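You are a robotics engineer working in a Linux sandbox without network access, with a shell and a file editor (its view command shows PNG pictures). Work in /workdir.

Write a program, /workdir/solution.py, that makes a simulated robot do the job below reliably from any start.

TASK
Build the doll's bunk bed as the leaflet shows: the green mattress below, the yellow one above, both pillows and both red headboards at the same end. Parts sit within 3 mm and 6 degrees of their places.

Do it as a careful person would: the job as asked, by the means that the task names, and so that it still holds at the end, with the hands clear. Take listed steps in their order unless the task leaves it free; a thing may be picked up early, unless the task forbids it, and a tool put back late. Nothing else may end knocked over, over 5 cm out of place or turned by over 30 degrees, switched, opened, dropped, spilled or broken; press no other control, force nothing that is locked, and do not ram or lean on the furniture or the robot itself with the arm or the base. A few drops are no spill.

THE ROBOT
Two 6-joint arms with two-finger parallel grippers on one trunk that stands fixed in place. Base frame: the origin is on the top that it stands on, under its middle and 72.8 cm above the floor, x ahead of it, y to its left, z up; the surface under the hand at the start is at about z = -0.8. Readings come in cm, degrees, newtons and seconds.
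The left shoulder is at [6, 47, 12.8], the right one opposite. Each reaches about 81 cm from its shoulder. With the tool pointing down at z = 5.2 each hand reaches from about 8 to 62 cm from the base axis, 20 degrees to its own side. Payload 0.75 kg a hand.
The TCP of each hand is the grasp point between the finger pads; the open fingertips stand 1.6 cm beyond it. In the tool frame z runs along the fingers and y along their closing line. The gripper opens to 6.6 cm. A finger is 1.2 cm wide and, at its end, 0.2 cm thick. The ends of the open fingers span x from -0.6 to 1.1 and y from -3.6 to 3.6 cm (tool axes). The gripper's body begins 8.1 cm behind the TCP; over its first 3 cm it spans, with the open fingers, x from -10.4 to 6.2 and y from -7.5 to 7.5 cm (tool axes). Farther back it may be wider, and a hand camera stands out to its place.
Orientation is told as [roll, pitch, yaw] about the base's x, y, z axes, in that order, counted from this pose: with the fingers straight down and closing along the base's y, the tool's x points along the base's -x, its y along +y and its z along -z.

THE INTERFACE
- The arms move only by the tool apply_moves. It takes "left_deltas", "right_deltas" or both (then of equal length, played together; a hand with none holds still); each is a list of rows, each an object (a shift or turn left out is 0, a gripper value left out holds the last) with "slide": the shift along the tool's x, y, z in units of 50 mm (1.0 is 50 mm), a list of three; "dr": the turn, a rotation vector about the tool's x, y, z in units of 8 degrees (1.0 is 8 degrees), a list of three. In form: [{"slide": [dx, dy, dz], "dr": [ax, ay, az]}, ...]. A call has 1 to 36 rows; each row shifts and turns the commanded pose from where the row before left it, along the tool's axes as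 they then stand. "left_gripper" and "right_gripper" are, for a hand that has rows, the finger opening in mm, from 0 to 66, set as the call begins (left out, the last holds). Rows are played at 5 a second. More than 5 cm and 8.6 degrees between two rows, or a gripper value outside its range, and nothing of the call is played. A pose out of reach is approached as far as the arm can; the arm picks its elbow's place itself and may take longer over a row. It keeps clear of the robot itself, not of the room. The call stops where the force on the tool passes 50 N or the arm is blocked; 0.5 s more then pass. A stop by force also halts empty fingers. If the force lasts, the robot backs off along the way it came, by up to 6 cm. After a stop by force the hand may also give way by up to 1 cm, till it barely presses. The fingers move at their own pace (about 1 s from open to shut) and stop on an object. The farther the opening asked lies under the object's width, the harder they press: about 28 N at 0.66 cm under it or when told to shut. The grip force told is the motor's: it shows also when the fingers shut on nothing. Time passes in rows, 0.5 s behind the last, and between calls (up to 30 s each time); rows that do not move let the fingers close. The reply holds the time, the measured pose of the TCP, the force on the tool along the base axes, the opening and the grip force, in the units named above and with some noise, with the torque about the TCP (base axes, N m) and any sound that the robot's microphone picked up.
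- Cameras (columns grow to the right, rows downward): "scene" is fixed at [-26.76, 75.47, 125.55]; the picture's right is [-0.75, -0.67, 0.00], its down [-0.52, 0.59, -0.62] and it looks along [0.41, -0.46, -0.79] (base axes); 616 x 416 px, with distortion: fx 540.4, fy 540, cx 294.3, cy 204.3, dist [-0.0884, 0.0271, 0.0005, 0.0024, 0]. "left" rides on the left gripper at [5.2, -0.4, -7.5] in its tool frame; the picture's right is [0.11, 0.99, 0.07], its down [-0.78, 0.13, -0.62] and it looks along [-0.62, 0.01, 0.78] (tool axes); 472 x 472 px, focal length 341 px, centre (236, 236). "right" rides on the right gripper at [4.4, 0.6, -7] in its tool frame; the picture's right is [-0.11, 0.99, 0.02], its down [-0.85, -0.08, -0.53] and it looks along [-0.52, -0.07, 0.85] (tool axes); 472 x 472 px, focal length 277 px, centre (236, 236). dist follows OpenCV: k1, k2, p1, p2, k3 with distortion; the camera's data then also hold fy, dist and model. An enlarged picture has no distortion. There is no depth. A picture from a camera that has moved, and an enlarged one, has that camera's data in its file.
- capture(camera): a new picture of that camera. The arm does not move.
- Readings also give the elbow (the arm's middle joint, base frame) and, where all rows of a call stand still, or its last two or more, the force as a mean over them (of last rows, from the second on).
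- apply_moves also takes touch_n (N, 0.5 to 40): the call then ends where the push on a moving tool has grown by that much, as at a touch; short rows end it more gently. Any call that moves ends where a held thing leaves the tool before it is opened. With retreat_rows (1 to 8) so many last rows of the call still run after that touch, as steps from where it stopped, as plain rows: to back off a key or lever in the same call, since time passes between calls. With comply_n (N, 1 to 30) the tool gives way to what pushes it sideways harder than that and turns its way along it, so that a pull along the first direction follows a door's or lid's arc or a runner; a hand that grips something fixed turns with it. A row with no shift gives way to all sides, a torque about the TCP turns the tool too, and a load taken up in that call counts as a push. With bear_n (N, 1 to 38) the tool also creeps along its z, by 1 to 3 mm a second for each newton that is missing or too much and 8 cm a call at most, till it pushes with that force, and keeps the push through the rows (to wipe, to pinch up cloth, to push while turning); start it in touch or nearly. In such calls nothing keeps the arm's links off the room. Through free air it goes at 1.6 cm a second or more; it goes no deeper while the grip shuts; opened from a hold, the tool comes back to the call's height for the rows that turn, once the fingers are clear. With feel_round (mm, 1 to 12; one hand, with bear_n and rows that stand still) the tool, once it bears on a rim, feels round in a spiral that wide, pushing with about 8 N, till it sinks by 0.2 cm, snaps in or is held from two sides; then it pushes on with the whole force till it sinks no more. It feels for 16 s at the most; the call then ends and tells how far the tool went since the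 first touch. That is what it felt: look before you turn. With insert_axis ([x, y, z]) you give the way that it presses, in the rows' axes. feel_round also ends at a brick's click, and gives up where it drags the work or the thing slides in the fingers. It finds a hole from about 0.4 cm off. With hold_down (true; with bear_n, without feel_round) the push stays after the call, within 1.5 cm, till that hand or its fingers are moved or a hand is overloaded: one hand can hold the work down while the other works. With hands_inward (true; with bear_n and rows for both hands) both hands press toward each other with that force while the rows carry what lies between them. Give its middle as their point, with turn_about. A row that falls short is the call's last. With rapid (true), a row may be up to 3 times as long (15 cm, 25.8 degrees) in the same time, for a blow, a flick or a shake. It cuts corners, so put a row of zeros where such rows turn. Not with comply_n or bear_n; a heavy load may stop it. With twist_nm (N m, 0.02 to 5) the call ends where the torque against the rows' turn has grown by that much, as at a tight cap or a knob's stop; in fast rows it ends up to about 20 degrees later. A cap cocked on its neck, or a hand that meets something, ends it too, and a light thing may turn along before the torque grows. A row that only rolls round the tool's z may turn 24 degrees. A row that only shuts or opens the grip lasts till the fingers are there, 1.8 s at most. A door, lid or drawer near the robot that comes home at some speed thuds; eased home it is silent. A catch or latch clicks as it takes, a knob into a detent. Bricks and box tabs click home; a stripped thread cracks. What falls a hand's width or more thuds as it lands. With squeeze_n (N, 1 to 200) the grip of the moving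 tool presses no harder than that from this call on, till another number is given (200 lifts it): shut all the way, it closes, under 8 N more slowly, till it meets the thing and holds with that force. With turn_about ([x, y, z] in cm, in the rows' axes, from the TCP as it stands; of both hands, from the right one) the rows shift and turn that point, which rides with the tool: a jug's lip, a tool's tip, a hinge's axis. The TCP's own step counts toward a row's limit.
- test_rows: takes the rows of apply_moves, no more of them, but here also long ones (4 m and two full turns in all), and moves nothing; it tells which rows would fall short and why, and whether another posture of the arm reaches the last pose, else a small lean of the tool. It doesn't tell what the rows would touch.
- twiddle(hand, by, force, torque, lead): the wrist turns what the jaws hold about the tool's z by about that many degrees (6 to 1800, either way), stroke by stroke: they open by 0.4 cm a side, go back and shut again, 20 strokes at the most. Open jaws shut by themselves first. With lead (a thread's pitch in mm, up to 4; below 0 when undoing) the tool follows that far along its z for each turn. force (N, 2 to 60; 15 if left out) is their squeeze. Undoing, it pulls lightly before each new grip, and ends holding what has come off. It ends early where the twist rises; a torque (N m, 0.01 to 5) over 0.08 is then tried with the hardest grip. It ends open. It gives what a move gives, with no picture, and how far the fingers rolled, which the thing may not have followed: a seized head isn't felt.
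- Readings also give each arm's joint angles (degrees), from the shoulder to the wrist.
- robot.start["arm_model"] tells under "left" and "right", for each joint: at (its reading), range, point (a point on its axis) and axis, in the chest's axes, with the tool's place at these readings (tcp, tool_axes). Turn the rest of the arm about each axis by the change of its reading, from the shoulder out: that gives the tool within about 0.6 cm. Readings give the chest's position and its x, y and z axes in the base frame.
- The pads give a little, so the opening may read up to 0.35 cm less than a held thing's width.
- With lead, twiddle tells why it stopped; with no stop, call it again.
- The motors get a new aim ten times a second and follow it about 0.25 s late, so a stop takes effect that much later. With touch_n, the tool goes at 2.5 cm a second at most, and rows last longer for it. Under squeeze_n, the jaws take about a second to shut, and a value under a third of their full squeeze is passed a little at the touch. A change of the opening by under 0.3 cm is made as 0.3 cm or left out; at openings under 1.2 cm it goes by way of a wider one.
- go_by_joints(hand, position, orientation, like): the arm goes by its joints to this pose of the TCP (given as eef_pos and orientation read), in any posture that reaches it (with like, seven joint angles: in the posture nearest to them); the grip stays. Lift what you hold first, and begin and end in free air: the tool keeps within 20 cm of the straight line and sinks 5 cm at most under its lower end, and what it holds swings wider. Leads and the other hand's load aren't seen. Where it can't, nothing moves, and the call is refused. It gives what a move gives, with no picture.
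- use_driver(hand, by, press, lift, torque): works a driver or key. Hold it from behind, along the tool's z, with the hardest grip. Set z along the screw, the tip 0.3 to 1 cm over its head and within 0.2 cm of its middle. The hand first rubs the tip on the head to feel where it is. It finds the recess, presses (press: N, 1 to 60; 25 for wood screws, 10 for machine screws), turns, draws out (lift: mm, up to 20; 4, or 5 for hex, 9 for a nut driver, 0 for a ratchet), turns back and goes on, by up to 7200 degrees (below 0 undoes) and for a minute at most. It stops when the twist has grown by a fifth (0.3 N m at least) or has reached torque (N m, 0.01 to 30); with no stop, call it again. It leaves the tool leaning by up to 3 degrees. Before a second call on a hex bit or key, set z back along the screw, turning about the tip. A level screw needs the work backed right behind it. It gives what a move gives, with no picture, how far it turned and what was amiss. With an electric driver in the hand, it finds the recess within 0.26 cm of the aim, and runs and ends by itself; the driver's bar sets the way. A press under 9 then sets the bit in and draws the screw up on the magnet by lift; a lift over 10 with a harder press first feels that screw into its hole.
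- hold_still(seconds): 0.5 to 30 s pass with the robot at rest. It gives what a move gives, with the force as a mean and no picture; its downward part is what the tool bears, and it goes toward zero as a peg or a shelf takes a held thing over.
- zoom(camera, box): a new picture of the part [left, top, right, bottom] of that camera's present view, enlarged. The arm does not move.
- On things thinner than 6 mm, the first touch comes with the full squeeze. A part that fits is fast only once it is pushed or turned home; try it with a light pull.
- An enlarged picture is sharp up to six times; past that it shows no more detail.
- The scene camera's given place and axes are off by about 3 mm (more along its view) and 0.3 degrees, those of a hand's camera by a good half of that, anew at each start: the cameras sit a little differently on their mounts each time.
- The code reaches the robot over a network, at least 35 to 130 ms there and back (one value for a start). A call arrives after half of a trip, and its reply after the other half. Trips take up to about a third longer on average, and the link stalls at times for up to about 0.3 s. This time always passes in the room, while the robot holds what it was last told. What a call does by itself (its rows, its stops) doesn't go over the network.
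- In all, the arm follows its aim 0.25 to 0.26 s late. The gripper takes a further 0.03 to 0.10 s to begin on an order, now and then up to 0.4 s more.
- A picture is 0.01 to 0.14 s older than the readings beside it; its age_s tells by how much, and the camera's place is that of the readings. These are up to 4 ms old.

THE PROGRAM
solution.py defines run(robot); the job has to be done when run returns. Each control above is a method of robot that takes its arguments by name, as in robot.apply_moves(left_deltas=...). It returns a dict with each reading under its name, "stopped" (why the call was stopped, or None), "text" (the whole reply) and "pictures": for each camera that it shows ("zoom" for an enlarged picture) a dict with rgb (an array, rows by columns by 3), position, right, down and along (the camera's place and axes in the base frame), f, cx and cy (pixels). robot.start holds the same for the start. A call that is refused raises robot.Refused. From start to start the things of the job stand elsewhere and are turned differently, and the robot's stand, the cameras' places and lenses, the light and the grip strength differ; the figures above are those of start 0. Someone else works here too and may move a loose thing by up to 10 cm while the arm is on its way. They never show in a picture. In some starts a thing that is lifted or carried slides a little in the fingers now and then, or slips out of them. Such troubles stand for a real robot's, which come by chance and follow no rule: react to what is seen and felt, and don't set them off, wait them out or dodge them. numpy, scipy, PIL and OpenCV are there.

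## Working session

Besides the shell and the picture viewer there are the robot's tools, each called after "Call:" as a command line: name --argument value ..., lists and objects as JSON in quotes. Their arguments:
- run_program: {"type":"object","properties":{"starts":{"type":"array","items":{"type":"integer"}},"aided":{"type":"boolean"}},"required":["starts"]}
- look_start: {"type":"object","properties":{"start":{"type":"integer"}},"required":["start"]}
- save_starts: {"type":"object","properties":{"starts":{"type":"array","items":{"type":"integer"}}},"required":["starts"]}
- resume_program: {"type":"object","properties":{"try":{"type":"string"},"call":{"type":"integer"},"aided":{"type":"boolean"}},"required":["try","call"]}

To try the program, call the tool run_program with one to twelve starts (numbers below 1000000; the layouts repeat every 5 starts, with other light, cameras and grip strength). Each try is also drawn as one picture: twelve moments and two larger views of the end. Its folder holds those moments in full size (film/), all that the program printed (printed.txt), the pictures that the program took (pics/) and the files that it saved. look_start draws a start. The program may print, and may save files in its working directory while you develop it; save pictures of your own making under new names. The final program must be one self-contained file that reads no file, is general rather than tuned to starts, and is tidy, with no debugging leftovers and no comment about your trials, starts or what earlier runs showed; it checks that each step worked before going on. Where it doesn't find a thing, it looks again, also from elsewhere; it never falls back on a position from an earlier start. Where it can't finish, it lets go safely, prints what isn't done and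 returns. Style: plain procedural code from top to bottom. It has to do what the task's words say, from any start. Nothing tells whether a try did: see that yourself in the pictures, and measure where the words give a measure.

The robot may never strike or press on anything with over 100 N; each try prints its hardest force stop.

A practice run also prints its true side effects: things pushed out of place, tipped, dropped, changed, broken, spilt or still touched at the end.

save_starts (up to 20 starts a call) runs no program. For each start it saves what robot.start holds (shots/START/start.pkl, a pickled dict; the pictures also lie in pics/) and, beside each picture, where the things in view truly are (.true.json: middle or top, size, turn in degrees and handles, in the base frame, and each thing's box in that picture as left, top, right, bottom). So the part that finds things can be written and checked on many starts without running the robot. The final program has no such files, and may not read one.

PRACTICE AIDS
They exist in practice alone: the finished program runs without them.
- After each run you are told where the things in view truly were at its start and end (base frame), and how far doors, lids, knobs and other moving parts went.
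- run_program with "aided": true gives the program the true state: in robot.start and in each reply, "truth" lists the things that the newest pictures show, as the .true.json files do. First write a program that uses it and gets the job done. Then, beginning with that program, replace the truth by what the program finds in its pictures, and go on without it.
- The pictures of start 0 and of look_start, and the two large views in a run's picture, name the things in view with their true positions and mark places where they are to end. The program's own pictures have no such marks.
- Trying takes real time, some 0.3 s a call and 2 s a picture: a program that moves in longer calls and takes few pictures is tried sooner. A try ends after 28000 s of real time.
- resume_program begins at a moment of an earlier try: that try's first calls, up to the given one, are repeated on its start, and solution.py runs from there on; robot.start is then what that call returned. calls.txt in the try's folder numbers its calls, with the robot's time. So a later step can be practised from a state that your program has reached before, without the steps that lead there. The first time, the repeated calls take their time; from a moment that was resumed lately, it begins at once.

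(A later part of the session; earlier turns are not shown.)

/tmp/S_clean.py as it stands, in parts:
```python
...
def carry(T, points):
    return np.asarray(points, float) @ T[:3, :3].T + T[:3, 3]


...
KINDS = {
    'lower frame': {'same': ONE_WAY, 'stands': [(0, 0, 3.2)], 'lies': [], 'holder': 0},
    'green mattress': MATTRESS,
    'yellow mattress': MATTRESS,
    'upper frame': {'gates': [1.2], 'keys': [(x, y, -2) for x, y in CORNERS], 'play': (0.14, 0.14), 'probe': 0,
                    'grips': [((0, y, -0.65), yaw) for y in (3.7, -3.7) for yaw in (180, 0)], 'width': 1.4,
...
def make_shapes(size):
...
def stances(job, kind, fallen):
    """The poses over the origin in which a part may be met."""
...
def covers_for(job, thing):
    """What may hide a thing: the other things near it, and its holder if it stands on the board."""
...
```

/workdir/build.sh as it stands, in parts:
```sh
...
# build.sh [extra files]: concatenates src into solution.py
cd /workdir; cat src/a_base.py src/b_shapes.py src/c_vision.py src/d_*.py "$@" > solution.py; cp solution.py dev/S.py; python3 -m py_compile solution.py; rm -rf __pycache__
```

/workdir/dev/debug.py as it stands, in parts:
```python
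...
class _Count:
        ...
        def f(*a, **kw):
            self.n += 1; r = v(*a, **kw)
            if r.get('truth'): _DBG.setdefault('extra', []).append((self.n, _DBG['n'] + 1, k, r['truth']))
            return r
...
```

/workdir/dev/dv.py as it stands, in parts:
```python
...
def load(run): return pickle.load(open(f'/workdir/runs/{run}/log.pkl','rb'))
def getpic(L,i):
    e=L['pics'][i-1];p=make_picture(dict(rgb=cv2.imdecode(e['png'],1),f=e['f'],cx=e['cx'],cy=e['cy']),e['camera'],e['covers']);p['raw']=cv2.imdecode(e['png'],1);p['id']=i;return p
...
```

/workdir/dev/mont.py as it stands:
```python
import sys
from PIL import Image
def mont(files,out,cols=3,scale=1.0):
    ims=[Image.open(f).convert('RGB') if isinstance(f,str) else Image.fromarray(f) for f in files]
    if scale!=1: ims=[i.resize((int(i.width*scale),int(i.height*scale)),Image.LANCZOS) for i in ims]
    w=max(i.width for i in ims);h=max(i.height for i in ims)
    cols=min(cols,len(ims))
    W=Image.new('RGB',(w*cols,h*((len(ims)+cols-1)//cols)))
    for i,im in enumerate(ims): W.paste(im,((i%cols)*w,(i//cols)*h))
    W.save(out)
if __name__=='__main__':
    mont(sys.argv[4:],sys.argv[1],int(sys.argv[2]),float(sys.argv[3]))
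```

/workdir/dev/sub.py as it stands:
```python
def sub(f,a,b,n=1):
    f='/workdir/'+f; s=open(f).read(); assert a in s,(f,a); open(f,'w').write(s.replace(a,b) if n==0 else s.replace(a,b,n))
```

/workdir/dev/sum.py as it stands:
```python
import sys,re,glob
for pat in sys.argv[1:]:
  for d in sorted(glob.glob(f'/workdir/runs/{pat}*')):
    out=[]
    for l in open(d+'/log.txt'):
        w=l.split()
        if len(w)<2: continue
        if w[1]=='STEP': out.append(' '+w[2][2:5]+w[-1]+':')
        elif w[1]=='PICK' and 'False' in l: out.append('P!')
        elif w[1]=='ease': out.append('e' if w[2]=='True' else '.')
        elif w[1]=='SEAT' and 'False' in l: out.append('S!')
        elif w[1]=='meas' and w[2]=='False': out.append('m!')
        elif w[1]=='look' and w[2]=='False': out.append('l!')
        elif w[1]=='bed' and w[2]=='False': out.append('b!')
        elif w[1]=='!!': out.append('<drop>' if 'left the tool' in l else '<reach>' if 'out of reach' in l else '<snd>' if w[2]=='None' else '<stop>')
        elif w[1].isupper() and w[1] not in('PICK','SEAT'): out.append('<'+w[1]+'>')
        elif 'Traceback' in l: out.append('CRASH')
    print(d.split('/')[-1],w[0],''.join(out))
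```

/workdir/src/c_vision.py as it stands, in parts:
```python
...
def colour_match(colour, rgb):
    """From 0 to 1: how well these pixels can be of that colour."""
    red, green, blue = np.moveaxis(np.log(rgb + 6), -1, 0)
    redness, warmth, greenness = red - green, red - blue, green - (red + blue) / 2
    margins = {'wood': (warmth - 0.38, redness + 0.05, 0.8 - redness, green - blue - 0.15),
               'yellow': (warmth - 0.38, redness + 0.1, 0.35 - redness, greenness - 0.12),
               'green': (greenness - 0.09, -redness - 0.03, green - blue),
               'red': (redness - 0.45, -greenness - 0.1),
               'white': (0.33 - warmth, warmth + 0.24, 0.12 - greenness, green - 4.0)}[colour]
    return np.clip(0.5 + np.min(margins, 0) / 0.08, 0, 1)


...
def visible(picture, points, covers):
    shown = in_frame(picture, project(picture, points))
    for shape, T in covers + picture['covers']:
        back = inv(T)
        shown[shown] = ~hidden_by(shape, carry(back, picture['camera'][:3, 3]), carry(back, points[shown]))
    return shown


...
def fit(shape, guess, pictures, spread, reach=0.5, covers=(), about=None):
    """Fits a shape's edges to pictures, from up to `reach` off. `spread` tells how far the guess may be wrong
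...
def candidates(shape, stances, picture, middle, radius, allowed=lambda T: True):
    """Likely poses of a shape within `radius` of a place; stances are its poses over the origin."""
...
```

```bash
cd /workdir
cat > dev/tfind.py <<'EOF'
from dv import *
import glob
def cases(run):
    L=load(run);st=sorted(glob.glob(f'/workdir/runs/{run}/state*.pkl'),key=lambda s:int(s.split('state')[1][:-4]))
    jobs=[pickle.load(open(s,'rb'))[1] for s in st];job=jobs[0];job['shapes']=make_shapes(job['size'])
    tr={}
    for j in jobs[::-1]:
        for k in KINDS:
            t=[t['pose'] for t in j['things'] if t['kind']==k and not t['seated']]
            if len(t)>=max(1,len(tr.get(k,[]))): tr[k]=t
    fs=[a['f'] for a in job['arms'].values()];pics=[]
    for e in L['pics'][18:]:
        if any(f['about'] is not None for f in e['fits']): break
        if min(abs(e['f']-f) for f in fs)<1 and e['camera'][2,3]>27 and not any(f['spread'][2]==3 for f in e['fits']): pics.append(getpic(L,e['id']))
    return job,tr,pics
def err(job,k,T,U):
    s=job['shapes'][k]['spots'][::7]
    return min(norm(carry(T@m,s)-carry(U,s),axis=1).mean() for m in KINDS[k]['same'])
if __name__=='__main__':
  for run in sys.argv[2:]:
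    job,tr,pics=cases(run)
    for k in sys.argv[1].split(','):
        sh=job['shapes'][k]
        for p in pics:
            for U in tr.get(k,[]):
                v=visible(p,carry(U,sh['spots']),[]).mean()
                if v<.7: continue
                t=time.time();C=candidates(sh,stances(job,k,False),p,U[:3,3]+(2,1,0),15);t1=time.time()-t
                R=[fit(sh,g,[p],(1,1,.1,1,1,10),.6,covers_for(job,{'kind':k,'pose':g})) for _,g in C]
                print(run[4:],k[:4],p['id'],'%.1fs'%t1,' '.join(('*' if err(job,k,T,U)<.6 else '')+'%d/%d'%(100*c[0],100*s) for c,(T,s) in list(zip(C,R))[:9]))
EOF
python3 - <<'EOF'
import sys; sys.path.insert(0,'dev')
from sub import sub
sub('src/c_vision.py',"(0.33 - warmth, warmth + 0.24, 0.12 - greenness, green - 4.0)","(0.45 - warmth, warmth + 0.24, 0.12 - greenness, green - 3.9)")
sub('src/c_vision.py',"(greenness - 0.09, -redness - 0.03, green - blue)","(greenness - 0.08, 0.02 - redness, green - blue)")
EOF
cd dev; python3 tfind.py ladder 023_start0 023_start3 023_start4 023_start6 016_start1 016_start2
```

```text
start0 ladd 21 3.1s 59/57 58/0 *57/72 57/0 51/0 44/0 42/0 42/32 40/49
start0 ladd 26 3.1s *58/80 54/50 51/68 46/51 42/43 42/37 36/19 35/43 32/19
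start3 ladd 21 2.8s 67/70 65/50 64/38 61/41 59/47 *58/75 54/60 38/31 38/25
start3 ladd 30 2.6s *48/80 35/45 35/24 33/30 32/15 32/37 31/0 31/15 28/25
start4 ladd 21 1.7s *58/65 52/60 50/53 48/45 47/34 38/16 33/23 33/52 32/45
start4 ladd 30 1.8s *49/79 39/33 37/29 36/39 29/30 26/27 26/23 23/33
start4 ladd 58 1.5s *67/80 38/49 35/22 32/33 31/15 29/32 29/17 27/27 23/25
start6 ladd 21 1.8s 54/50 *53/71 52/51 52/33 52/41 50/47 43/57 37/20 36/47
start6 ladd 31 1.2s *38/66 31/23 30/27 30/26 28/25 27/24 26/23 25/11 24/31
start6 ladd 53 1.1s *68/74 39/37 35/25 34/37 33/29 31/23 31/32 29/16 28/46
start6 ladd 55 1.0s 50/58 50/29 45/61 42/41 40/31 39/44 37/31 36/55 35/24
start6 ladd 58 0.8s 67/42 66/60 65/40 64/53 63/39 60/54 58/52 57/0 57/52
start1 ladd 21 2.8s *57/67 52/51 45/67 44/48 43/75 40/0 38/40 37/48 36/0
start1 ladd 29 2.8s *49/72 37/24 37/39 33/36 33/19 31/22 29/20 28/27 27/13
start2 ladd 21 2.4s 66/50 65/62 62/20 *59/71 58/24 52/34 49/44 47/12 47/32
start2 ladd 30 1.6s *43/71 43/33 39/51 38/20 33/17 30/28 30/34 28/41 28/34
start2 ladd 50 2.0s *60/63 40/39 32/8 31/6 27/40 25/25 24/18
```

```bash
cd /workdir && sed -n "/PICK upper/,/SEAT upper/p" runs/023_start6/log.txt | grep -v "move\|grip" | cut -d' ' -f2- | sed 's/ reg.*//' | cut -c1-150 | head -24;  sed -n "/call 621/,/SEAT/p" runs/023_start6/log.txt | grep  "ease\|SEAT" | cut -d' ' -f2- | cut -c1-150; sed -n "/PICK green/,/SEAT green/p" runs/023_start4/log.txt | grep -v "move\|grip" | cut -d' ' -f2- | sed 's/ reg.*//' | cut -c1-150 | head -24
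```

```text
PICK upper frame True 1.32
  meas True 1.32 #269:0.50 #270:0.74 #271:0.74 n1:0.71 d [0.2 0 0 0.4 0.2 -0.5] off [0.09 -0.1 2.71 0.69 -0.44 0.5]
  meas True 1.32 #272:0.45 #273:0.72 #274:0.72 n1:0.76 d [0 0 0 -0.3 -0.1 0.4] off [-0.02 -0.16 1.61 -0.2 0.08 -0.06]
  ease True draws 2 [0 0.04 1.35] [0.03 0.05 1.03]
  bed False #277:0.52 [0 0 0 0 0 0]
  meas True 1.4 #275:0.40 #276:0.52 #277:0.52 n47:0.68 d [-0.1 -0.1 -0.1 -5.3 0.7 0.6] off [-0.29 -0.07 0.75 -5.69 -0.17 -0.22]
  meas True 1.32 #278:0.83 #279:0.73 #280:0.73 n47:0.84 d [0 0.1 -0.1 4.6 0 -0.1] off [-0.05 -0.08 1.75 4.48 0.13 -0.26]
  ease True draws 2 [0.02 0 1] [0.01 0.01 1]
  bed True #283:0.78 [-0.08 0 0 0.01 0 -0.01]
  meas True 1.32 #281:0.82 #282:0.78 #283:0.78 n1:0.85 d [0 0 0 0.4 1.6 0] off [0.02 -0.04 0.2 0.22 -1.25 -0.17]
  bed True #286:0.73 [0.08 0 0 0 0 -0.05]
  meas True 1.32 #284:0.83 #285:0.73 #286:0.73 n1:0.88 d [0 0 0 -0.1 -0.1 0] off [-0.06 -0.04 1.73 0.12 0.13 0.17]
  ease True draws 3 [-0.03 -0.06 1.75] [-0.07 -0.08 1.19]
  meas True 1.32 #287:0.84 #288:0.61 #289:0.61 n1:0.86 d [-0.1 0 0 0.4 1.7 -0.1] off [-0.56 -0.18 1.21 -0.1 -0.02 0.03]
  bed True #292:0.71 [0.05 -0.02 0 0.01 0 0.21]
  meas True 1.32 #290:0.58 #291:0.71 #292:0.71 n1:0.72 d [0.2 0.1 0.1 0.3 -0.5 -0.3] off [0.08 -0.24 1.56 0.38 0.46 0.09]
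  ease True draws 6 [-0.06 0.04 1.43] [-0.14 0.01 1.15]
  meas True 1.32 #293:0.82 #294:0.59 #295:0.59 n1:0.87 d [-0.2 -0.1 -0.1 0.6 1.7 -0.1] off [-0.52 -0.11 1.23 -0.13 -0.03 0.31]
  meas True 1.32 #296:0.83 #297:0.73 #298:0.73 n1:0.88 d [0 0 0 -0.2 -0.7 0] off [-0.07 -0.02 1.63 -0.2 0.66 -0.24]
  ease True draws 2 [-0.03 -0.06 1.69] [-0.14 -0.1 1.2]
  meas True 1.32 #299:0.81 #300:0.74 #301:0.74 n1:0.85 d [0 0 0 0.2 1.6 -0.1] off [-0.09 -0.11 1.21 -0.25 -0.01 0.23]
  meas True 1.32 #302:0.83 #303:0.74 #304:0.74 n1:0.87 d [0 0 0 0.1 -0.2 0] off [-0.02 0.02 1.79 -0.03 0.27 -0.15]
  ease True draws 4 [-0.03 0.08 1.58] [-0.06 0.04 1.11]
  bed False #307:0.53 [0 0 0 0 0 0]
  ease False draws 4 [-0.02 0.01 2.15] [0.02 0.03 1.43]
  ease False draws 1 [0.03 0.01 2.31] [0.01 -0.04 1.27] [-0.05 0 0.45]
  ease False draws 4 [0.02 0.01 2.01] [0.03 0.02 0.95] [0.01 0.05 0.41]
  ease False draws 3 [0.04 0.03 1.95] [0.05 0.06 1.59]
  ease False draws 2 [0 0.01 1.95] [-0.03 0.05 0.87] [0.04 -0.01 0.44]
  ease False draws 1 [-0.01 -0.02 2.06] [0.02 -0.04 1.55]
  ease False draws 1 [0 0.01 1.85] [-0.02 0.04 1.16] [-0.01 0.08 0.26]
  ease False draws 2 [0 -0.02 2.22] [-0.06 0.05 0.98] [-0.06 0.08 0.43]
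  ease False draws 3 [0.03 -0.01 1.99] [-0.02 0.02 1.05] [0 0.04 0.43]
  ease False draws 3 [0.04 -0.02 1.77] [0.04 -0.02 1.24] [0.01 0.01 0.3]
  ease True draws 6 [0.04 0.04 1.91] [0.05 0.05 1] [0.03 0.01 0.08]
SEAT slat True #414:0.86,0.79,0.78 #415:0.86 [0.01 -0.05 0.01 0.13 -0.94 -0.19]
PICK green mattress True 5.19
  bed True #61:0.88 [-0.11 -0.01 0 0 0 0.1]
  meas True 5.19 #62:0.00 #63:0.86 #64:0.86 n1:0.72 d [0 0 0.3 2 -2 -0.8] off [-0.02 0.12 2.61 2.34 2.21 0.53]
  meas True 5.19 #65:0.29 #66:0.73 #67:0.73 n47:0.86 d [0 0 0 -1.7 2.3 0.7] off [0.2 -0.11 2.12 -1.45 -2.46 -0.37]
  ease True draws 2 [-0.01 0.03 1.12] [0.14 0.11 0.28]
  meas True 5.19 #68:0.50 #69:0.80 #70:0.80 n1:0.62 d [0.1 0 0 0 -3.3 -0.3] off [-0.06 0.07 0.44 0.09 3.29 0.08]
  meas True 5.19 #71:0.06 #72:0.76 #73:0.76 n1:0.63 d [0 0 0 1 0.1 0] off [0.03 0.02 2 1.1 0.12 -0.11]
  ease True draws 4 [-0.03 0.04 1.02] [0.06 0.1 0.31]
  meas True 5.19 #74:0.44 #75:0.77 #76:0.77 n47:0.86 d [-0.1 0 0 -0.8 3.1 0.3] off [-0.14 0.01 0.85 -0.86 -3.1 -0.18]
  meas True 5.19 #77:0.00 #78:0.74 #79:0.74 n47:0.87 d [0.1 0 0 -0.3 0 0.1] off [0.01 0.06 2.32 -0.34 0.2 -0.32]
  ease True draws 2 [-0.11 -0.04 1.17] [0.04 0.01 0.22]
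  meas True 5.19 #80:0.40 #81:0.77 #82:0.77 n47:0.85 d [-0.1 0 0 -0.2 0.4 -0.1] off [-0.16 -0.01 0.58 -0.02 -0.37 0.28]
SEAT green mattress True #84:0.89,0.97,0.97 #85:0.89 [-0.16 0 -0.08 -0.03 0.08 0.08]
```

```bash
cd /workdir && python3 dev/dv.py 023_start6 2 -1.3 414 408; cp pics/m.png pics/m1.png; python3 dev/dv.py 023_start6 2 1.3 414 408;  python3 -c "
import cv2,numpy as np
cv2.imwrite('pics/m.png',np.vstack([cv2.imread('pics/m1.png'),cv2.imread('pics/m.png')]))"
```

```text
(no output)
```

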